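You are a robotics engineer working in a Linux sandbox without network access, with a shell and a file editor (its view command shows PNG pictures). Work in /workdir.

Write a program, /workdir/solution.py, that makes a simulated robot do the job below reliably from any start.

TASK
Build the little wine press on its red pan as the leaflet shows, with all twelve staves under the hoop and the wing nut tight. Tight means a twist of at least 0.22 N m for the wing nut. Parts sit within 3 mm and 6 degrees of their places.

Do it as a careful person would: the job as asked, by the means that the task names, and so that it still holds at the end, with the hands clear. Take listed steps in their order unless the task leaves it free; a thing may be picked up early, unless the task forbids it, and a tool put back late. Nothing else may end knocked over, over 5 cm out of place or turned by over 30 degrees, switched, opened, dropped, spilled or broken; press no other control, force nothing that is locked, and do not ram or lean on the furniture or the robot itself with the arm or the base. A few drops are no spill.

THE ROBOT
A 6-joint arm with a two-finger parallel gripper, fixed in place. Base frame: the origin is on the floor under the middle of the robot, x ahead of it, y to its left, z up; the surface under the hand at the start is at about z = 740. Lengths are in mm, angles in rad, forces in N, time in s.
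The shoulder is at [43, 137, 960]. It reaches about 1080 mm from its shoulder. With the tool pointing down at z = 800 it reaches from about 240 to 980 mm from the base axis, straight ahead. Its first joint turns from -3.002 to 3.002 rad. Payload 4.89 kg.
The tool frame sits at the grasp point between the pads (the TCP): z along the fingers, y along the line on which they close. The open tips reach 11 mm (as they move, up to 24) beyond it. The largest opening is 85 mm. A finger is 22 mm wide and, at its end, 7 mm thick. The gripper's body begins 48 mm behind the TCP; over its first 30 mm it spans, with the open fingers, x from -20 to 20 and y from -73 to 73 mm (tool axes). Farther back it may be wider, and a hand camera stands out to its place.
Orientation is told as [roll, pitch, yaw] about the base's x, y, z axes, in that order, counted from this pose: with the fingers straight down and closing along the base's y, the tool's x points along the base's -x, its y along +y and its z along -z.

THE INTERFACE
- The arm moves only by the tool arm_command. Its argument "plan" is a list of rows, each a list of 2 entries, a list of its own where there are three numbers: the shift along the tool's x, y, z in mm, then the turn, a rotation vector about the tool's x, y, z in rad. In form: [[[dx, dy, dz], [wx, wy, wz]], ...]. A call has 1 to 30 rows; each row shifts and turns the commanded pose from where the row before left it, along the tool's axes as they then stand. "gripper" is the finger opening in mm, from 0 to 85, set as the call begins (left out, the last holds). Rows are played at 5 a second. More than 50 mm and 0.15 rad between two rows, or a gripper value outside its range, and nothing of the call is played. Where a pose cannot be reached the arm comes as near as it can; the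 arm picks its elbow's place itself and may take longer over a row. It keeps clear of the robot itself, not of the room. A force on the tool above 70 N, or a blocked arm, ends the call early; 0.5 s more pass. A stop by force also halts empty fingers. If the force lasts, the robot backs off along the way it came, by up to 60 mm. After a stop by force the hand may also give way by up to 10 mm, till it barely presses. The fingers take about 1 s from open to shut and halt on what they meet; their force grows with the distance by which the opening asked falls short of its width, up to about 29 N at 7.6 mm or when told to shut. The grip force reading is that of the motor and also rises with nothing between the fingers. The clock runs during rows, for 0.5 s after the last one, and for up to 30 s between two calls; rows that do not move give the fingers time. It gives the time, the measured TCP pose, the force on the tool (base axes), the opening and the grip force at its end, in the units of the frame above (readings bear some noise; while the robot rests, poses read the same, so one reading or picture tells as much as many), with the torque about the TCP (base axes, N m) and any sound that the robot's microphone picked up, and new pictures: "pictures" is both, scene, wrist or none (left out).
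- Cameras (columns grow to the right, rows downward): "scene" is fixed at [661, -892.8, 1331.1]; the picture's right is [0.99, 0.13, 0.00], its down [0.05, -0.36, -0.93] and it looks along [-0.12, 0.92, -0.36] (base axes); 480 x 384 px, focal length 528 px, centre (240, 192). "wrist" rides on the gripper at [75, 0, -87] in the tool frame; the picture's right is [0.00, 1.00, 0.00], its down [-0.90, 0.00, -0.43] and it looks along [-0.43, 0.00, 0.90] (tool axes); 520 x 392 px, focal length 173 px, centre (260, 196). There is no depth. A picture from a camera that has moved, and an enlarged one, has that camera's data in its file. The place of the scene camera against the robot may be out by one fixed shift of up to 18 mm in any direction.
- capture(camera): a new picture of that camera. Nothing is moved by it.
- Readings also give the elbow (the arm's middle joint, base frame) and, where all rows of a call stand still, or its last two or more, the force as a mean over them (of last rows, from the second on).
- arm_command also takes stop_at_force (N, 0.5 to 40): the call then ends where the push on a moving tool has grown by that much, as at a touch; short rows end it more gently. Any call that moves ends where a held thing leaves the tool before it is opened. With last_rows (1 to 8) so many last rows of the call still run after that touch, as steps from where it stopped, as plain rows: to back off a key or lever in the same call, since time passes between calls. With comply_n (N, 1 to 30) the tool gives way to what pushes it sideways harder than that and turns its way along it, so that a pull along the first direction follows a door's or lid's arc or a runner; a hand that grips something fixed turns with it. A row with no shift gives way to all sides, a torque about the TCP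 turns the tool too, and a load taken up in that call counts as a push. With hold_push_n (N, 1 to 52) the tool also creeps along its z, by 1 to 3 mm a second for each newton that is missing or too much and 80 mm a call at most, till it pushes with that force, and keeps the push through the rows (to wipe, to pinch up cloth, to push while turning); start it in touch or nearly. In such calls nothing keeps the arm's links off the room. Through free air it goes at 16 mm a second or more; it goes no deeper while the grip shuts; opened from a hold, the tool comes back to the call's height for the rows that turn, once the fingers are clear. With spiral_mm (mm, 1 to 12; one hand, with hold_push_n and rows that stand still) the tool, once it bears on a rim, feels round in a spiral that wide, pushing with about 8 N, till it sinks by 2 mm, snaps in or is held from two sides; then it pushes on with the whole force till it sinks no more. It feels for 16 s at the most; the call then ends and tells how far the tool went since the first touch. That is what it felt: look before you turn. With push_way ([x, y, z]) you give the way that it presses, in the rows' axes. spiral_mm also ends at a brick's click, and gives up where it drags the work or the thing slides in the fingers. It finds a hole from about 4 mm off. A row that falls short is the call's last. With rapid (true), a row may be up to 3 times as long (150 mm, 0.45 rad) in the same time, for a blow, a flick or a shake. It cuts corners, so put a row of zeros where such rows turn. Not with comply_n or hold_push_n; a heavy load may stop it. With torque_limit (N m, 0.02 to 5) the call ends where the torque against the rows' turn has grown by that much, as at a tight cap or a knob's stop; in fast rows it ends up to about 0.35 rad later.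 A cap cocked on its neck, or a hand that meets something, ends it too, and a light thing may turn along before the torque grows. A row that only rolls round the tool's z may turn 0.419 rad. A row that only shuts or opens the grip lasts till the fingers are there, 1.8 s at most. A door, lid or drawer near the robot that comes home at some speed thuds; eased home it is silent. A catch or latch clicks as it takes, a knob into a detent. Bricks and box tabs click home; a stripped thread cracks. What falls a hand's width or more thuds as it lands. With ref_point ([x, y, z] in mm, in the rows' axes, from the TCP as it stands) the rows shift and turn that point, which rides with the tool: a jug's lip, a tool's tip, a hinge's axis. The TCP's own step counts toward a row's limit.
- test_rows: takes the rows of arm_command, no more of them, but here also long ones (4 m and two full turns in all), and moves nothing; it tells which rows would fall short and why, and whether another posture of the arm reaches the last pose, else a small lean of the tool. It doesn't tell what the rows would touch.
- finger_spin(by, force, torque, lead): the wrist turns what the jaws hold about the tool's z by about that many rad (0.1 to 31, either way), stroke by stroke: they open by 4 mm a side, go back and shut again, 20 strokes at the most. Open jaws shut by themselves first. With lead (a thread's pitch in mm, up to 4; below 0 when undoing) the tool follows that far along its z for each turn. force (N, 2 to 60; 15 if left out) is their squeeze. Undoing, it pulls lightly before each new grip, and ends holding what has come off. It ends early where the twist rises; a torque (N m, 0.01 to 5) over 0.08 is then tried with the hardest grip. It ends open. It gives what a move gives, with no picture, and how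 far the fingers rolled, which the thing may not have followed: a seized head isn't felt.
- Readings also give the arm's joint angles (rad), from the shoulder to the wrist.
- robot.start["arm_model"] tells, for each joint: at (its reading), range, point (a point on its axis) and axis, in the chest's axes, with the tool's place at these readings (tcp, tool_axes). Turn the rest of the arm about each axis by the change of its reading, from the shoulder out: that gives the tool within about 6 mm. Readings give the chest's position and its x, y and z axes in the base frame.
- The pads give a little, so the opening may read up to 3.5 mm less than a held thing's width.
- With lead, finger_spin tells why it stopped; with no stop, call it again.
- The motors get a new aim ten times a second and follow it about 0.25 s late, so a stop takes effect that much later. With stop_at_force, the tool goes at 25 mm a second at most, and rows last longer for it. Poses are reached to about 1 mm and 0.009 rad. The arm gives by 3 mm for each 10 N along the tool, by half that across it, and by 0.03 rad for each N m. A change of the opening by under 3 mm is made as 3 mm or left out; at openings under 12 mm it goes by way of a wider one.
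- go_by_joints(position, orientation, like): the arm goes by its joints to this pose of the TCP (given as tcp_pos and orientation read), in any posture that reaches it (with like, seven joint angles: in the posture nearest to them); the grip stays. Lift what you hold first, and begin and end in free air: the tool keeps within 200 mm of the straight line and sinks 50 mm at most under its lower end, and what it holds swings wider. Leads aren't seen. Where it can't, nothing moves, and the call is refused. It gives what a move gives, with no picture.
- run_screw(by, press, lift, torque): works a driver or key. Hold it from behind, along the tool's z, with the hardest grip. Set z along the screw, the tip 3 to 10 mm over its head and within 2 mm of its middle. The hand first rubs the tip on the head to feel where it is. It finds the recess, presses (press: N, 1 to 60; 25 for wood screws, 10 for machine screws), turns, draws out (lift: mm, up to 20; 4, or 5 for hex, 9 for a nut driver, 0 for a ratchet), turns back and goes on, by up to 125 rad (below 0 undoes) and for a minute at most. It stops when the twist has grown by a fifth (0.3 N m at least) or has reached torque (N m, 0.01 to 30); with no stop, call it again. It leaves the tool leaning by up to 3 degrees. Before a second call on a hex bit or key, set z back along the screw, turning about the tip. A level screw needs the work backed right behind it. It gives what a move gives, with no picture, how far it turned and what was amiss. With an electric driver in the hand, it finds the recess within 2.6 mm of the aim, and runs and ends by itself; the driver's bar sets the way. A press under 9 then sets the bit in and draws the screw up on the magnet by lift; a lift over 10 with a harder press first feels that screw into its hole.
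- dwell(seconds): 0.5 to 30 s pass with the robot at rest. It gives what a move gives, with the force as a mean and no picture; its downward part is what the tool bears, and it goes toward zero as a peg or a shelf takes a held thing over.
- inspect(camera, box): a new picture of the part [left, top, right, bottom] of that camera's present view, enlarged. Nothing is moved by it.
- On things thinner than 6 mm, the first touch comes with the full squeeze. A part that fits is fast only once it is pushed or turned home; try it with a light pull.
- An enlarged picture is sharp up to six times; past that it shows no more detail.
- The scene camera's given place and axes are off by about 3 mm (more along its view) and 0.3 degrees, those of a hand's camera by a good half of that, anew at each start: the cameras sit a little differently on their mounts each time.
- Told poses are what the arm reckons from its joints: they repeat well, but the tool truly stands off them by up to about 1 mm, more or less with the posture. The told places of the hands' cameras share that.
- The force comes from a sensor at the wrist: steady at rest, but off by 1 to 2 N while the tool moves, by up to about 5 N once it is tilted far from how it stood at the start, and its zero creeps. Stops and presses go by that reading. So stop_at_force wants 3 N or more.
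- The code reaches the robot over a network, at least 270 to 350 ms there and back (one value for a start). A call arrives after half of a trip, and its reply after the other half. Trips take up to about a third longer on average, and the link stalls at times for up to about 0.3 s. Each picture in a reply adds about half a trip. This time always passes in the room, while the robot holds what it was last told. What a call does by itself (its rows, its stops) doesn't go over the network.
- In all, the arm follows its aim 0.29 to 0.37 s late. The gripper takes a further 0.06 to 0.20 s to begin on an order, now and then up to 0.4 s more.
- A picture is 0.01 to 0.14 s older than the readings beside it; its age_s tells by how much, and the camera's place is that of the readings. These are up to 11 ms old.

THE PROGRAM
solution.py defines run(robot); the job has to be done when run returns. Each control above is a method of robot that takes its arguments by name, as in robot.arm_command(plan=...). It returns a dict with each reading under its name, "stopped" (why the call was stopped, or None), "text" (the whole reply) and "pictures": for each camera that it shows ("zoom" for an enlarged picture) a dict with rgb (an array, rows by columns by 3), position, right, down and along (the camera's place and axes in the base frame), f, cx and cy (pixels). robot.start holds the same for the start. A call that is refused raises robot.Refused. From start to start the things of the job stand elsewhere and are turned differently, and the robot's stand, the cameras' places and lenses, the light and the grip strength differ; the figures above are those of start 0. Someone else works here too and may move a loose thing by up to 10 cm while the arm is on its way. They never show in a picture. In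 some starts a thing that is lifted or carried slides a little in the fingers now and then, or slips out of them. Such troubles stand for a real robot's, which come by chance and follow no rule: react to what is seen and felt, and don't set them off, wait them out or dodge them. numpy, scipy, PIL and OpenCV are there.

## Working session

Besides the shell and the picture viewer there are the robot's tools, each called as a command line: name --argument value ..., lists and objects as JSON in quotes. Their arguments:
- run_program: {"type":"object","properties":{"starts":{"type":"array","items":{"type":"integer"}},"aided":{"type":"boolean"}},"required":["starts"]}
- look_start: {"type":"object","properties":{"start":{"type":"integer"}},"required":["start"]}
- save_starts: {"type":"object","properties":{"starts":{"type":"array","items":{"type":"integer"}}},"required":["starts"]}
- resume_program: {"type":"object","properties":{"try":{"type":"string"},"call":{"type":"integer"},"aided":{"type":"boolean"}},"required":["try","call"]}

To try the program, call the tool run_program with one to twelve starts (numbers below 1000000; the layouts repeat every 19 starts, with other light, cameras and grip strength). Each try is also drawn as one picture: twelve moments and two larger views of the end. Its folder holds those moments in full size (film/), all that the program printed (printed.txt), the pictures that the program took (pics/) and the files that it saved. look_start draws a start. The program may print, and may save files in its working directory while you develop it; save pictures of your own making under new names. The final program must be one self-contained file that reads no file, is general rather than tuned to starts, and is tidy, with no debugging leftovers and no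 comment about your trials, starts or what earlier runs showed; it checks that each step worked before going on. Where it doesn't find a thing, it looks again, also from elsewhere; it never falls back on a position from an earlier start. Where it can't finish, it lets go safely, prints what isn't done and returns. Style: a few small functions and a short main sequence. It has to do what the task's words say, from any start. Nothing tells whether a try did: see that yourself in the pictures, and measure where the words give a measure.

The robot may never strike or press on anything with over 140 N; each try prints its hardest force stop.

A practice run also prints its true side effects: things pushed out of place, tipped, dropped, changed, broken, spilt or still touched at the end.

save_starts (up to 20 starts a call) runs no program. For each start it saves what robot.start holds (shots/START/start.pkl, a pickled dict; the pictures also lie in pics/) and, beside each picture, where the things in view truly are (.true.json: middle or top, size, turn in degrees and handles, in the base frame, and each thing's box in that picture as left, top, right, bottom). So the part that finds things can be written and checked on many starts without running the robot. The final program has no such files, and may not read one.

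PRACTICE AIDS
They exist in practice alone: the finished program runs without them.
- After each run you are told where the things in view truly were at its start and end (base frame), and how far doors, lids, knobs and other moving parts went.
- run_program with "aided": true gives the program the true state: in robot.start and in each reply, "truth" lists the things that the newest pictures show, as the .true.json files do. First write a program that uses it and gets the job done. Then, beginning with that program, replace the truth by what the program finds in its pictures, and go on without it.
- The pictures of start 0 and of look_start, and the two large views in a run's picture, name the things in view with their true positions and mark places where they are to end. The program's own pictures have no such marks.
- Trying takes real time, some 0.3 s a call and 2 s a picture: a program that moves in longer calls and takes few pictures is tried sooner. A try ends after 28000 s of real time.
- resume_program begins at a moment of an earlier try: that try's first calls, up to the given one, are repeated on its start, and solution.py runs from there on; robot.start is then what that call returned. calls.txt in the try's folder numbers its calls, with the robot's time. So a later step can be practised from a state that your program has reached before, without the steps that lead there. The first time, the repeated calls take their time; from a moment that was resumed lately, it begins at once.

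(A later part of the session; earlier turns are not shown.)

run_program --starts '[95,96,97,98,99,100,101,102,103,104]'

```text
start 95: the program ran to its end; ended at 79 s after 37 calls; force stops 0; side effects: none; picture: runs/029_start95/film.png
truly, at the start (base frame, mm): press pan middle [513.0, 454.0, 810.0], turned 129.0 degrees; oak stave middle [276.0, 797.0, 792.0], turned -49.0 degrees; oak stave middle [319.0, 748.0, 792.0], turned -49.0 degrees; oak stave middle [362.0, 699.0, 792.0], turned -49.0 degrees; oak stave middle [404.0, 650.0, 792.0], turned -49.0 degrees; oak stave middle [227.0, 754.0, 792.0], turned -49.0 degrees; oak stave middle [270.0, 705.0, 792.0], turned -49.0 degrees; oak stave middle [313.0, 656.0, 792.0], turned -49.0 degrees; oak stave middle [356.0, 607.0, 792.0], turned -49.0 degrees; oak stave middle [178.0, 711.0, 792.0], turned -49.0 degrees; oak stave middle [221.0, 662.0, 792.0], turned -49.0 degrees; oak stave middle [264.0, 613.0, 792.0], turned -49.0 degrees; oak stave middle [307.0, 564.0, 792.0], turned -49.0 degrees; half-moon board middle [545.0, 165.0, 766.0], turned -41.0 degrees; pale block middle [202.0, 599.0, 759.0], turned -171.0 degrees; half-moon board middle [679.0, 32.0, 766.0], turned 125.0 degrees
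truly, at the end (base frame, mm): press pan middle [513.0, 454.0, 810.0], turned 129.0 degrees; oak stave middle [276.0, 797.0, 792.0], turned -49.0 degrees; oak stave middle [319.0, 748.0, 792.0], turned -49.0 degrees; oak stave middle [362.0, 699.0, 792.0], turned -49.0 degrees; oak stave middle [404.0, 650.0, 792.0], turned -49.0 degrees; oak stave middle [227.0, 754.0, 792.0], turned -49.0 degrees; oak stave middle [270.0, 705.0, 792.0], turned -49.0 degrees; oak stave middle [313.0, 656.0, 792.0], turned -49.0 degrees; oak stave middle [356.0, 607.0, 792.0], turned -49.0 degrees; oak stave middle [178.0, 711.0, 792.0], turned -49.0 degrees; oak stave middle [221.0, 662.0, 792.0], turned -49.0 degrees; oak stave middle [264.0, 613.0, 792.0], turned -49.0 degrees; oak stave middle [307.0, 564.0, 792.0], turned -49.0 degrees; half-moon board middle [545.0, 165.0, 766.0], turned -41.0 degrees; pale block middle [202.0, 599.0, 759.0], turned -171.0 degrees; half-moon board middle [679.0, 32.0, 766.0], turned 125.0 degrees
pan? [503. 444. 740.] 0.9
pan [501.18 444.46 739.31] 0.85 [0.08 0.41 0.49]
  78 stock 0.82
boards [[246.0, 640.0], [669.0, 208.0]] [0.27 0.3  0.71]
racked [0.76, 0.76, 0.77, 0.78, 0.78, 0.79, 0.79, 0.81, 0.81, 0.81, 0.82, 0.84]
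hoop [0.88]; half-moon board [0.75, 0.74, 0.23]; red plate [0.82, -0.02]; wing nut [0.71, 0.36]; brass washer [0.87, 0.22]; pale block [0.84, 0.84, 0.47]; 
  78 == step 0
mount [-1.2, -0.3, 0.3, 0.4, 3.2, -2.2]
[('hoop', [667, 289, 757], 0), ('half-m', [679, 31, 763], 1), ('half-m', [545, 165, 765], 1), ('red pl', [857, 223, 760], 0), ('wing n', [699, 121, 765], 0), ('brass ', [749, 163, 753], 3), ('pale b', [202, 599, 757], 1), ('pale b', [173, 547, 755], 2)]

start 96: the program ran to its end; ended at 69 s after 36 calls; force stops 0; side effects: none; picture: runs/029_start96/film.png
truly, at the start (base frame, mm): press pan middle [388.0, -541.0, 810.0], turned 143.0 degrees; oak stave middle [766.0, -368.0, 792.0], turned -138.0 degrees; oak stave middle [718.0, -411.0, 792.0], turned -138.0 degrees; oak stave middle [670.0, -455.0, 792.0], turned -138.0 degrees; oak stave middle [622.0, -499.0, 792.0], turned -138.0 degrees; oak stave middle [722.0, -320.0, 792.0], turned -138.0 degrees; oak stave middle [674.0, -363.0, 792.0], turned -138.0 degrees; oak stave middle [626.0, -407.0, 792.0], turned -138.0 degrees; oak stave middle [578.0, -451.0, 792.0], turned -138.0 degrees; oak stave middle [679.0, -272.0, 792.0], turned -138.0 degrees; oak stave middle [631.0, -315.0, 792.0], turned -138.0 degrees; oak stave middle [583.0, -359.0, 792.0], turned -138.0 degrees; oak stave middle [535.0, -403.0, 792.0], turned -138.0 degrees; half-moon board middle [152.0, -678.0, 766.0], turned -128.0 degrees; pale block middle [624.0, -190.0, 759.0], turned -19.0 degrees; half-moon board middle [71.0, -780.0, 766.0], turned -128.0 degrees
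truly, at the end (base frame, mm): press pan middle [388.0, -541.0, 810.0], turned 143.0 degrees; oak stave middle [766.0, -368.0, 792.0], turned -138.0 degrees; oak stave middle [718.0, -411.0, 792.0], turned -138.0 degrees; oak stave middle [670.0, -455.0, 792.0], turned -138.0 degrees; oak stave middle [622.0, -499.0, 792.0], turned -138.0 degrees; oak stave middle [722.0, -320.0, 792.0], turned -138.0 degrees; oak stave middle [674.0, -363.0, 792.0], turned -138.0 degrees; oak stave middle [626.0, -407.0, 792.0], turned -138.0 degrees; oak stave middle [578.0, -451.0, 792.0], turned -138.0 degrees; oak stave middle [679.0, -272.0, 792.0], turned -138.0 degrees; oak stave middle [631.0, -315.0, 792.0], turned -138.0 degrees; oak stave middle [583.0, -359.0, 792.0], turned -138.0 degrees; oak stave middle [535.0, -403.0, 792.0], turned -138.0 degrees; half-moon board middle [152.0, -678.0, 766.0], turned -128.0 degrees; pale block middle [624.0, -190.0, 759.0], turned -19.0 degrees; half-moon board middle [71.0, -780.0, 766.0], turned -128.0 degrees
pan? [ 380. -553.  740.] 0.8
pan [ 379.18 -552.2   739.59] 0.82 [0.07 0.42 0.43]
  68 stock 0.72
boards [[609.0, -339.0], [199.0, -797.0]] [0.12 0.17 0.6 ]
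racked [0.59, 0.63, 0.65, 0.67, 0.68, 0.69, 0.71, 0.72, 0.72, 0.72, 0.73, 0.75]
hoop [0.82]; half-moon board [0.66, 0.65, 0.2]; red plate [0.74, 0.06]; wing nut [0.67, 0.28]; brass washer [0.73, 0.27]; pale block [0.84, 0.82, 0.37]; 
  68 == step 0
mount [0.6, 0.3, 0.8, 1.1, -0.8, 3.2]
[('hoop', [244, -767, 758], 0), ('half-m', [152, -678, 765], 0), ('half-m', [71, -779, 765], 0), ('red pl', [228, -955, 760], 1), ('wing n', [101, -861, 762], 92), ('brass ', [159, -882, 754], 5), ('pale b', [624, -189, 758], 5), ('pale b', [481, -270, 758], 2)]

start 97: the program ran to its end; ended at 73 s after 37 calls; force stops 0; side effects: none; picture: runs/029_start97/film.png
truly, at the start (base frame, mm): press pan middle [627.0, -148.0, 810.0], turned 96.0 degrees; oak stave middle [746.0, 268.0, 792.0], turned -92.0 degrees; oak stave middle [744.0, 204.0, 792.0], turned -92.0 degrees; oak stave middle [742.0, 139.0, 792.0], turned -92.0 degrees; oak stave middle [740.0, 74.0, 792.0], turned -92.0 degrees; oak stave middle [681.0, 270.0, 792.0], turned -92.0 degrees; oak stave middle [679.0, 205.0, 792.0], turned -92.0 degrees; oak stave middle [677.0, 141.0, 792.0], turned -92.0 degrees; oak stave middle [675.0, 76.0, 792.0], turned -92.0 degrees; oak stave middle [616.0, 272.0, 792.0], turned -92.0 degrees; oak stave middle [614.0, 207.0, 792.0], turned -92.0 degrees; oak stave middle [612.0, 142.0, 792.0], turned -92.0 degrees; oak stave middle [610.0, 77.0, 792.0], turned -92.0 degrees; half-moon board middle [469.0, -375.0, 766.0], turned 152.0 degrees; pale block middle [558.0, 143.0, 759.0], turned -6.0 degrees; half-moon board middle [458.0, -526.0, 765.0], turned -109.0 degrees
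truly, at the end (base frame, mm): press pan middle [627.0, -148.0, 810.0], turned 96.0 degrees; oak stave middle [746.0, 268.0, 792.0], turned -92.0 degrees; oak stave middle [744.0, 204.0, 792.0], turned -92.0 degrees; oak stave middle [742.0, 139.0, 792.0], turned -92.0 degrees; oak stave middle [740.0, 74.0, 792.0], turned -92.0 degrees; oak stave middle [681.0, 270.0, 792.0], turned -92.0 degrees; oak stave middle [679.0, 205.0, 792.0], turned -92.0 degrees; oak stave middle [677.0, 141.0, 792.0], turned -92.0 degrees; oak stave middle [675.0, 76.0, 792.0], turned -92.0 degrees; oak stave middle [616.0, 272.0, 792.0], turned -92.0 degrees; oak stave middle [614.0, 207.0, 792.0], turned -92.0 degrees; oak stave middle [612.0, 142.0, 792.0], turned -92.0 degrees; oak stave middle [610.0, 77.0, 792.0], turned -92.0 degrees; half-moon board middle [469.0, -375.0, 766.0], turned 152.0 degrees; pale block middle [558.0, 143.0, 759.0], turned -6.0 degrees; half-moon board middle [458.0, -526.0, 765.0], turned -109.0 degrees
pan? [ 614. -148.  736.] 0.89
pan [ 613.23 -148.67  739.26] 0.73 [0.08 0.4  0.44]
  72 stock 0.68
boards [[617.0, 176.0], [622.0, -420.0]] [0.18 0.21 0.56]
racked [0.56, 0.58, 0.59, 0.63, 0.65, 0.66, 0.66, 0.68, 0.69, 0.7, 0.71, 0.71]
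hoop [0.75, 0.17]; half-moon board [0.64, 0.55, 0.18]; red plate [0.68, 0.02]; wing nut [0.56, 0.28]; brass washer [0.68, 0.25]; pale block [0.71, 0.7, 0.26]; 
  72 == step 0
mount [-0.3, -0.0, -2.9, -2.0, 0.2, -5.8]
[('hoop', [668, -356, 757], 0), ('half-m', [469, -374, 765], 0), ('half-m', [459, -526, 764], 13), ('red pl', [780, -515, 760], 1), ('wing n', [569, -574, 751], 90), ('brass ', [664, -540, 753], 6), ('pale b', [549, 287, 758], 2), ('pale b', [559, 143, 758], 2)]

start 98: the program ran to its end; ended at 74 s after 36 calls; force stops 0; side effects: none; picture: runs/029_start98/film.png
truly, at the start (base frame, mm): press pan middle [524.0, 483.0, 810.0], turned -133.0 degrees; oak stave middle [336.0, 866.0, 792.0], turned -45.0 degrees; oak stave middle [382.0, 820.0, 792.0], turned -45.0 degrees; oak stave middle [428.0, 774.0, 792.0], turned -45.0 degrees; oak stave middle [474.0, 728.0, 792.0], turned -45.0 degrees; oak stave middle [290.0, 820.0, 792.0], turned -45.0 degrees; oak stave middle [336.0, 774.0, 792.0], turned -45.0 degrees; oak stave middle [382.0, 728.0, 792.0], turned -45.0 degrees; oak stave middle [428.0, 682.0, 792.0], turned -45.0 degrees; oak stave middle [244.0, 774.0, 792.0], turned -45.0 degrees; oak stave middle [290.0, 728.0, 792.0], turned -45.0 degrees; oak stave middle [336.0, 682.0, 792.0], turned -45.0 degrees; oak stave middle [382.0, 636.0, 792.0], turned -45.0 degrees; half-moon board middle [592.0, 235.0, 766.0], turned 45.0 degrees; pale block middle [364.0, 904.0, 755.0], turned 24.0 degrees; half-moon board middle [703.0, 125.0, 766.0], turned -34.0 degrees
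truly, at the end (base frame, mm): press pan middle [524.0, 483.0, 810.0], turned -133.0 degrees; oak stave middle [336.0, 866.0, 792.0], turned -45.0 degrees; oak stave middle [382.0, 820.0, 792.0], turned -45.0 degrees; oak stave middle [428.0, 774.0, 792.0], turned -45.0 degrees; oak stave middle [474.0, 728.0, 792.0], turned -45.0 degrees; oak stave middle [290.0, 820.0, 792.0], turned -45.0 degrees; oak stave middle [336.0, 774.0, 792.0], turned -45.0 degrees; oak stave middle [382.0, 728.0, 792.0], turned -45.0 degrees; oak stave middle [428.0, 682.0, 792.0], turned -45.0 degrees; oak stave middle [244.0, 774.0, 792.0], turned -45.0 degrees; oak stave middle [290.0, 728.0, 792.0], turned -45.0 degrees; oak stave middle [336.0, 682.0, 792.0], turned -45.0 degrees; oak stave middle [382.0, 636.0, 792.0], turned -45.0 degrees; half-moon board middle [592.0, 235.0, 766.0], turned 45.0 degrees; pale block middle [364.0, 904.0, 755.0], turned 24.0 degrees; half-moon board middle [703.0, 125.0, 766.0], turned -34.0 degrees
pan? [533. 472. 737.] 0.87
pan [534.72 473.59 739.84] 0.86 [0.09 0.44 0.47]
  74 stock 0.83
boards [[316.0, 709.0], [732.0, 293.0]] [0.14 0.14 0.69]
racked [0.74, 0.75, 0.75, 0.76, 0.78, 0.78, 0.78, 0.79, 0.8, 0.81, 0.82, 0.83]
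hoop [0.89, 0.23]; half-moon board [0.78, 0.72, 0.25]; red plate [0.82, 0.04]; wing nut [0.72, 0.34]; brass washer [0.83, 0.17]; pale block [0.86, 0.31, 0.3]; 
  74 == step 0
mount [3.2, 1.9, -1.6, -0.8, -2.4, -1.1]
[('hoop', [734, 373, 758], 0), ('half-m', [703, 125, 765], 0), ('half-m', [592, 236, 765], 1), ('red pl', [916, 281, 759], 14), ('wing n', [758, 204, 765], 0), ('brass ', [800, 228, 754], 1), ('pale b', [208, 820, 748], 1), ('pale b', [225, 623, 747], 11)]

start 99: the program ran to its end; ended at 86 s after 45 calls; force stops 0; side effects: none; picture: runs/029_start99/film.png
truly, at the start (base frame, mm): press pan middle [279.0, -452.0, 810.0], turned 122.0 degrees; oak stave middle [640.0, -238.0, 792.0], turned -132.0 degrees; oak stave middle [597.0, -286.0, 792.0], turned -132.0 degrees; oak stave middle [553.0, -334.0, 792.0], turned -132.0 degrees; oak stave middle [510.0, -382.0, 792.0], turned -132.0 degrees; oak stave middle [592.0, -194.0, 792.0], turned -132.0 degrees; oak stave middle [548.0, -242.0, 792.0], turned -132.0 degrees; oak stave middle [505.0, -291.0, 792.0], turned -132.0 degrees; oak stave middle [461.0, -339.0, 792.0], turned -132.0 degrees; oak stave middle [544.0, -151.0, 792.0], turned -132.0 degrees; oak stave middle [500.0, -199.0, 792.0], turned -132.0 degrees; oak stave middle [457.0, -247.0, 792.0], turned -132.0 degrees; oak stave middle [413.0, -295.0, 792.0], turned -132.0 degrees; half-moon board middle [20.0, -543.0, 766.0], turned 149.0 degrees; pale block middle [609.0, -124.0, 755.0], turned 133.0 degrees; half-moon board middle [-105.0, -683.0, 766.0], turned -151.0 degrees
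truly, at the end (base frame, mm): press pan middle [279.0, -452.0, 810.0], turned 122.0 degrees; oak stave middle [640.0, -238.0, 792.0], turned -132.0 degrees; oak stave middle [597.0, -286.0, 792.0], turned -132.0 degrees; oak stave middle [553.0, -334.0, 792.0], turned -132.0 degrees; oak stave middle [510.0, -382.0, 792.0], turned -132.0 degrees; oak stave middle [592.0, -194.0, 792.0], turned -132.0 degrees; oak stave middle [548.0, -242.0, 792.0], turned -132.0 degrees; oak stave middle [505.0, -291.0, 792.0], turned -132.0 degrees; oak stave middle [461.0, -339.0, 792.0], turned -132.0 degrees; oak stave middle [544.0, -151.0, 792.0], turned -132.0 degrees; oak stave middle [500.0, -199.0, 792.0], turned -132.0 degrees; oak stave middle [457.0, -247.0, 792.0], turned -132.0 degrees; oak stave middle [413.0, -295.0, 792.0], turned -132.0 degrees; half-moon board middle [20.0, -543.0, 766.0], turned 149.0 degrees; pale block middle [609.0, -124.0, 755.0], turned 133.0 degrees; half-moon board middle [-105.0, -683.0, 766.0], turned -151.0 degrees
pan? [591. 179. 741.] 0.09
pan? [523. 252. 740.] 0.11
pan? [448. 249. 738.] 0.09
pan? [452. 248. 734.] 0.08
pan? [ 263. -457.  739.] 0.87
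pan [ 265.88 -459.32  739.36] 0.76 [0.07 0.45 0.45]
  85 stock 0.8
boards [[481.0, -226.0], [73.0, -670.0]] [0.14 0.16 0.63]
racked [0.55, 0.67, 0.67, 0.68, 0.69, 0.7, 0.71, 0.72, 0.73, 0.75, 0.76, 0.82]
hoop [0.84, 0.22]; half-moon board [0.69, 0.66, 0.22]; red plate [0.73, 0.0]; wing nut [0.66, 0.34]; brass washer [0.81, 0.24]; pale block [0.89, 0.78, 0.32]; 
  85 == step 0
mount [0.9, 2.4, 0.7, -1.1, -0.7, -0.5]
[('hoop', [153, -673, 757], 0), ('half-m', [20, -543, 765], 0), ('half-m', [-106, -683, 764], 1), ('red pl', [75, -845, 760], 1), ('wing n', [102, -517, 762], 90), ('brass ', [22, -748, 753], 4), ('pale b', [456, -78, 758], 1), ('pale b', [608, -124, 753], 9)]

start 100: the program ran to its end; ended at 77 s after 37 calls; force stops 0; side effects: none; picture: runs/029_start100/film.png
truly, at the start (base frame, mm): press pan middle [541.0, 371.0, 810.0], turned -67.0 degrees; oak stave middle [363.0, 745.0, 792.0], turned -46.0 degrees; oak stave middle [408.0, 698.0, 792.0], turned -46.0 degrees; oak stave middle [453.0, 652.0, 792.0], turned -46.0 degrees; oak stave middle [498.0, 605.0, 792.0], turned -46.0 degrees; oak stave middle [316.0, 700.0, 792.0], turned -46.0 degrees; oak stave middle [361.0, 653.0, 792.0], turned -46.0 degrees; oak stave middle [407.0, 606.0, 792.0], turned -46.0 degrees; oak stave middle [452.0, 560.0, 792.0], turned -46.0 degrees; oak stave middle [270.0, 655.0, 792.0], turned -46.0 degrees; oak stave middle [315.0, 608.0, 792.0], turned -46.0 degrees; oak stave middle [360.0, 561.0, 792.0], turned -46.0 degrees; oak stave middle [405.0, 515.0, 792.0], turned -46.0 degrees; half-moon board middle [651.0, 144.0, 766.0], turned -45.0 degrees; pale block middle [148.0, 583.0, 759.0], turned 8.0 degrees; half-moon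 board middle [755.0, -37.0, 764.0], turned 97.0 degrees
truly, at the end (base frame, mm): press pan middle [541.0, 371.0, 810.0], turned -67.0 degrees; oak stave middle [363.0, 745.0, 792.0], turned -46.0 degrees; oak stave middle [408.0, 698.0, 792.0], turned -46.0 degrees; oak stave middle [453.0, 652.0, 792.0], turned -46.0 degrees; oak stave middle [498.0, 605.0, 792.0], turned -46.0 degrees; oak stave middle [316.0, 700.0, 792.0], turned -46.0 degrees; oak stave middle [361.0, 653.0, 792.0], turned -46.0 degrees; oak stave middle [407.0, 606.0, 792.0], turned -46.0 degrees; oak stave middle [452.0, 560.0, 792.0], turned -46.0 degrees; oak stave middle [270.0, 655.0, 792.0], turned -46.0 degrees; oak stave middle [315.0, 608.0, 792.0], turned -46.0 degrees; oak stave middle [360.0, 561.0, 792.0], turned -46.0 degrees; oak stave middle [405.0, 515.0, 792.0], turned -46.0 degrees; half-moon board middle [651.0, 144.0, 766.0], turned -45.0 degrees; pale block middle [148.0, 583.0, 759.0], turned 8.0 degrees; half-moon board middle [755.0, -37.0, 764.0], turned 97.0 degrees
pan? [555. 376. 740.] 0.92
pan [555.52 376.57 739.54] 0.83 [0.08 0.41 0.43]
  76 stock 0.83
boards [[340.0, 587.0], [777.0, 179.0]] [0.13 0.15 0.66]
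racked [0.67, 0.69, 0.72, 0.73, 0.73, 0.74, 0.74, 0.74, 0.76, 0.76, 0.79, 0.81]
hoop [0.86, 0.22]; half-moon board [0.75, 0.73, 0.25]; red plate [0.79, 0.13]; wing nut [0.71, 0.35]; brass washer [0.83, 0.32]; pale block [0.87, 0.79, 0.29]; 
  76 == step 0
mount [-0.0, -0.2, 0.4, -1.4, 1.7, 0.3]
[('hoop', [795, 281, 757], 0), ('half-m', [755, -38, 763], 16), ('half-m', [651, 144, 765], 1), ('red pl', [917, 193, 759], 1), ('wing n', [844, 126, 761], 89), ('brass ', [821, 31, 753], 3), ('pale b', [148, 583, 758], 3), ('pale b', [264, 516, 757], 1)]

start 101: the program ran to its end; ended at 74 s after 37 calls; force stops 0; side effects: none; picture: runs/029_start101/film.png
truly, at the start (base frame, mm): press pan middle [625.0, -182.0, 810.0], turned -97.0 degrees; oak stave middle [753.0, 217.0, 792.0], turned -93.0 degrees; oak stave middle [750.0, 152.0, 792.0], turned -93.0 degrees; oak stave middle [747.0, 87.0, 792.0], turned -93.0 degrees; oak stave middle [744.0, 22.0, 792.0], turned -93.0 degrees; oak stave middle [689.0, 220.0, 792.0], turned -93.0 degrees; oak stave middle [685.0, 155.0, 792.0], turned -93.0 degrees; oak stave middle [682.0, 90.0, 792.0], turned -93.0 degrees; oak stave middle [679.0, 25.0, 792.0], turned -93.0 degrees; oak stave middle [624.0, 223.0, 792.0], turned -93.0 degrees; oak stave middle [621.0, 158.0, 792.0], turned -93.0 degrees; oak stave middle [617.0, 93.0, 792.0], turned -93.0 degrees; oak stave middle [614.0, 28.0, 792.0], turned -93.0 degrees; half-moon board middle [520.0, -425.0, 766.0], turned -92.0 degrees; pale block middle [604.0, 282.0, 749.0], turned -72.0 degrees; half-moon board middle [472.0, -595.0, 766.0], turned -111.0 degrees
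truly, at the end (base frame, mm): press pan middle [625.0, -182.0, 810.0], turned -97.0 degrees; oak stave middle [753.0, 217.0, 792.0], turned -93.0 degrees; oak stave middle [750.0, 152.0, 792.0], turned -93.0 degrees; oak stave middle [747.0, 87.0, 792.0], turned -93.0 degrees; oak stave middle [744.0, 22.0, 792.0], turned -93.0 degrees; oak stave middle [689.0, 220.0, 792.0], turned -93.0 degrees; oak stave middle [685.0, 155.0, 792.0], turned -93.0 degrees; oak stave middle [682.0, 90.0, 792.0], turned -93.0 degrees; oak stave middle [679.0, 25.0, 792.0], turned -93.0 degrees; oak stave middle [624.0, 223.0, 792.0], turned -93.0 degrees; oak stave middle [621.0, 158.0, 792.0], turned -93.0 degrees; oak stave middle [617.0, 93.0, 792.0], turned -93.0 degrees; oak stave middle [614.0, 28.0, 792.0], turned -93.0 degrees; half-moon board middle [520.0, -425.0, 766.0], turned -92.0 degrees; pale block middle [604.0, 282.0, 749.0], turned -72.0 degrees; half-moon board middle [472.0, -595.0, 766.0], turned -111.0 degrees
pan? [ 644. -179.  733.] 0.81
pan [ 640.68 -183.68  740.21] 0.86 [0.08 0.41 0.44]
  74 stock 0.83
boards [[623.0, 126.0], [632.0, -494.0]] [0.24 0.24 0.67]
racked [0.71, 0.72, 0.74, 0.74, 0.75, 0.77, 0.78, 0.78, 0.78, 0.79, 0.8, 0.8]
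hoop [0.86, -0.07]; half-moon board [0.73, 0.71, 0.2]; red plate [0.8, 0.03]; wing nut [0.7, 0.28]; brass washer [0.52, 0.28]; pale block [0.9, 0.83, 0.3]; 
  74 == step 0
mount [-1.8, -0.4, -5.0, -3.1, -5.4, 1.3]
[('hoop', [693, -441, 758], 0), ('half-m', [520, -425, 765], 1), ('half-m', [472, -596, 765], 1), ('red pl', [755, -595, 760], 1), ('wing n', [592, -617, 762], 89), ('brass ', [485, -340, 744], 7), ('pale b', [464, 92, 759], 1), ('pale b', [605, 283, 749], 1)]

start 102: the program ran to its end; ended at 72 s after 36 calls; force stops 0; side effects: none; picture: runs/029_start102/film.png
truly, at the start (base frame, mm): press pan middle [516.0, 462.0, 810.0], turned 126.0 degrees; oak stave middle [320.0, 859.0, 792.0], turned -44.0 degrees; oak stave middle [367.0, 814.0, 792.0], turned -44.0 degrees; oak stave middle [414.0, 769.0, 792.0], turned -44.0 degrees; oak stave middle [460.0, 723.0, 792.0], turned -44.0 degrees; oak stave middle [275.0, 813.0, 792.0], turned -44.0 degrees; oak stave middle [322.0, 767.0, 792.0], turned -44.0 degrees; oak stave middle [368.0, 722.0, 792.0], turned -44.0 degrees; oak stave middle [415.0, 677.0, 792.0], turned -44.0 degrees; oak stave middle [230.0, 766.0, 792.0], turned -44.0 degrees; oak stave middle [277.0, 721.0, 792.0], turned -44.0 degrees; oak stave middle [323.0, 675.0, 792.0], turned -44.0 degrees; oak stave middle [370.0, 630.0, 792.0], turned -44.0 degrees; half-moon board middle [666.0, 176.0, 766.0], turned -32.0 degrees; pale block middle [220.0, 708.0, 759.0], turned -114.0 degrees; half-moon board middle [722.0, 80.0, 766.0], turned 62.0 degrees
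truly, at the end (base frame, mm): press pan middle [516.0, 462.0, 810.0], turned 126.0 degrees; oak stave middle [320.0, 859.0, 792.0], turned -44.0 degrees; oak stave middle [367.0, 814.0, 792.0], turned -44.0 degrees; oak stave middle [414.0, 769.0, 792.0], turned -44.0 degrees; oak stave middle [460.0, 723.0, 792.0], turned -44.0 degrees; oak stave middle [275.0, 813.0, 792.0], turned -44.0 degrees; oak stave middle [322.0, 767.0, 792.0], turned -44.0 degrees; oak stave middle [368.0, 722.0, 792.0], turned -44.0 degrees; oak stave middle [415.0, 677.0, 792.0], turned -44.0 degrees; oak stave middle [230.0, 766.0, 792.0], turned -44.0 degrees; oak stave middle [277.0, 721.0, 792.0], turned -44.0 degrees; oak stave middle [323.0, 675.0, 792.0], turned -44.0 degrees; oak stave middle [370.0, 630.0, 792.0], turned -44.0 degrees; half-moon board middle [666.0, 176.0, 766.0], turned -32.0 degrees; pale block middle [220.0, 708.0, 759.0], turned -114.0 degrees; half-moon board middle [722.0, 80.0, 766.0], turned 62.0 degrees
pan? [505. 454. 739.] 0.92
pan [504.93 453.59 739.07] 0.85 [0.09 0.39 0.46]
  71 stock 0.86
boards [[303.0, 701.0], [742.0, 285.0]] [0.27 0.31 0.68]
racked [0.73, 0.74, 0.75, 0.76, 0.77, 0.77, 0.78, 0.79, 0.79, 0.79, 0.8, 0.81]
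hoop [0.88, 0.2]; half-moon board [0.73, 0.68, 0.24]; red plate [0.8, 0.08]; wing nut [0.64, 0.25]; brass washer [0.81, 0.32]; pale block [0.84, 0.78, 0.25]; 
  71 == step 0
mount [-0.1, 1.0, -0.1, 2.6, -0.5, 2.4]
[('hoop', [745, 366, 757], 0), ('half-m', [667, 177, 765], 0), ('half-m', [723, 80, 764], 1), ('red pl', [948, 298, 758], 15), ('wing n', [820, 160, 756], 103), ('brass ', [822, 261, 753], 3), ('pale b', [278, 608, 757], 1), ('pale b', [221, 709, 756], 2)]

start 103: the program ran to its end; ended at 76 s after 37 calls; force stops 0; side effects: none; picture: runs/029_start103/film.png
truly, at the start (base frame, mm): press pan middle [487.0, 458.0, 810.0], turned 88.0 degrees; oak stave middle [294.0, 832.0, 792.0], turned -44.0 degrees; oak stave middle [340.0, 786.0, 792.0], turned -44.0 degrees; oak stave middle [387.0, 741.0, 792.0], turned -44.0 degrees; oak stave middle [433.0, 695.0, 792.0], turned -44.0 degrees; oak stave middle [248.0, 785.0, 792.0], turned -44.0 degrees; oak stave middle [295.0, 740.0, 792.0], turned -44.0 degrees; oak stave middle [341.0, 694.0, 792.0], turned -44.0 degrees; oak stave middle [388.0, 649.0, 792.0], turned -44.0 degrees; oak stave middle [203.0, 739.0, 792.0], turned -44.0 degrees; oak stave middle [249.0, 693.0, 792.0], turned -44.0 degrees; oak stave middle [296.0, 648.0, 792.0], turned -44.0 degrees; oak stave middle [342.0, 602.0, 792.0], turned -44.0 degrees; half-moon board middle [571.0, 172.0, 766.0], turned -19.0 degrees; pale block middle [120.0, 656.0, 759.0], turned -62.0 degrees; half-moon board middle [667.0, 98.0, 766.0], turned -76.0 degrees
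truly, at the end (base frame, mm): press pan middle [487.0, 458.0, 810.0], turned 88.0 degrees; oak stave middle [294.0, 832.0, 792.0], turned -44.0 degrees; oak stave middle [340.0, 786.0, 792.0], turned -44.0 degrees; oak stave middle [387.0, 741.0, 792.0], turned -44.0 degrees; oak stave middle [433.0, 695.0, 792.0], turned -44.0 degrees; oak stave middle [248.0, 785.0, 792.0], turned -44.0 degrees; oak stave middle [295.0, 740.0, 792.0], turned -44.0 degrees; oak stave middle [341.0, 694.0, 792.0], turned -44.0 degrees; oak stave middle [388.0, 649.0, 792.0], turned -44.0 degrees; oak stave middle [203.0, 739.0, 792.0], turned -44.0 degrees; oak stave middle [249.0, 693.0, 792.0], turned -44.0 degrees; oak stave middle [296.0, 648.0, 792.0], turned -44.0 degrees; oak stave middle [342.0, 602.0, 792.0], turned -44.0 degrees; half-moon board middle [571.0, 172.0, 766.0], turned -19.0 degrees; pale block middle [120.0, 656.0, 759.0], turned -62.0 degrees; half-moon board middle [667.0, 98.0, 766.0], turned -76.0 degrees
pan? [471. 458. 745.] 0.88
pan [471.6  457.66 739.46] 0.84 [0.09 0.42 0.49]
  76 stock 0.88
boards [[274.0, 673.0], [705.0, 249.0]] [0.18 0.18 0.69]
racked [0.75, 0.76, 0.77, 0.79, 0.79, 0.79, 0.8, 0.8, 0.8, 0.8, 0.82, 0.82]
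hoop [0.9, 0.22]; half-moon board [0.8, 0.73, 0.21]; red plate [0.82, 0.02]; wing nut [0.69, 0.33]; brass washer [0.9, 0.5]; pale block [0.82, 0.81, 0.23]; 
  76 == step 0
mount [-1.1, -0.7, 3.9, 2.1, 1.3, -0.3]
[('hoop', [725, 346, 757], 0), ('half-m', [571, 172, 765], 1), ('half-m', [666, 98, 765], 1), ('red pl', [872, 216, 758], 14), ('wing n', [744, 138, 762], 89), ('brass ', [621, 279, 753], 0), ('pale b', [130, 604, 757], 0), ('pale b', [119, 656, 757], 1)]

start 104: the program ran to its end; ended at 77 s after 37 calls; force stops 0; side effects: none; picture: runs/029_start104/film.png
truly, at the start (base frame, mm): press pan middle [595.0, -16.0, 810.0], turned -76.0 degrees; oak stave middle [728.0, 390.0, 792.0], turned -86.0 degrees; oak stave middle [733.0, 325.0, 792.0], turned -86.0 degrees; oak stave middle [738.0, 260.0, 792.0], turned -86.0 degrees; oak stave middle [743.0, 196.0, 792.0], turned -86.0 degrees; oak stave middle [663.0, 385.0, 792.0], turned -86.0 degrees; oak stave middle [668.0, 320.0, 792.0], turned -86.0 degrees; oak stave middle [673.0, 256.0, 792.0], turned -86.0 degrees; oak stave middle [678.0, 191.0, 792.0], turned -86.0 degrees; oak stave middle [599.0, 380.0, 792.0], turned -86.0 degrees; oak stave middle [603.0, 316.0, 792.0], turned -86.0 degrees; oak stave middle [608.0, 251.0, 792.0], turned -86.0 degrees; oak stave middle [613.0, 186.0, 792.0], turned -86.0 degrees; half-moon board middle [465.0, -296.0, 766.0], turned 11.0 degrees; pale block middle [500.0, 438.0, 749.0], turned -98.0 degrees; half-moon board middle [491.0, -455.0, 766.0], turned 153.0 degrees
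truly, at the end (base frame, mm): press pan middle [595.0, -16.0, 810.0], turned -76.0 degrees; oak stave middle [728.0, 390.0, 792.0], turned -86.0 degrees; oak stave middle [733.0, 325.0, 792.0], turned -86.0 degrees; oak stave middle [738.0, 260.0, 792.0], turned -86.0 degrees; oak stave middle [743.0, 196.0, 792.0], turned -86.0 degrees; oak stave middle [663.0, 385.0, 792.0], turned -86.0 degrees; oak stave middle [668.0, 320.0, 792.0], turned -86.0 degrees; oak stave middle [673.0, 256.0, 792.0], turned -86.0 degrees; oak stave middle [678.0, 191.0, 792.0], turned -86.0 degrees; oak stave middle [599.0, 380.0, 792.0], turned -86.0 degrees; oak stave middle [603.0, 316.0, 792.0], turned -86.0 degrees; oak stave middle [608.0, 251.0, 792.0], turned -86.0 degrees; oak stave middle [613.0, 186.0, 792.0], turned -86.0 degrees; half-moon board middle [465.0, -296.0, 766.0], turned 11.0 degrees; pale block middle [500.0, 438.0, 749.0], turned -98.0 degrees; half-moon board middle [491.0, -455.0, 766.0], turned 153.0 degrees
pan? [609. -13. 737.] 0.82
pan [609.78 -13.26 739.23] 0.84 [0.09 0.41 0.43]
  76 stock 0.83
boards [[610.0, 283.0], [617.0, -338.0]] [0.25 0.31 0.67]
racked [0.72, 0.72, 0.74, 0.74, 0.74, 0.75, 0.75, 0.75, 0.76, 0.78, 0.78, 0.8]
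hoop [0.87, 0.21]; half-moon board [0.73, 0.71, 0.22]; red plate [0.76, 0.05]; wing nut [0.72, 0.3]; brass washer [0.83, 0.46]; pale block [0.83, 0.79, 0.27]; 
  76 == step 0
mount [0.4, 0.9, -0.4, 0.1, -2.4, -3.1]
[('hoop', [674, -282, 757], 0), ('half-m', [465, -297, 765], 1), ('half-m', [491, -456, 764], 1), ('red pl', [759, -467, 759], 0), ('wing n', [620, -430, 762], 92), ('brass ', [561, -227, 753], 1), ('pale b', [504, 275, 757], 1), ('pale b', [500, 438, 747], 5)]
```

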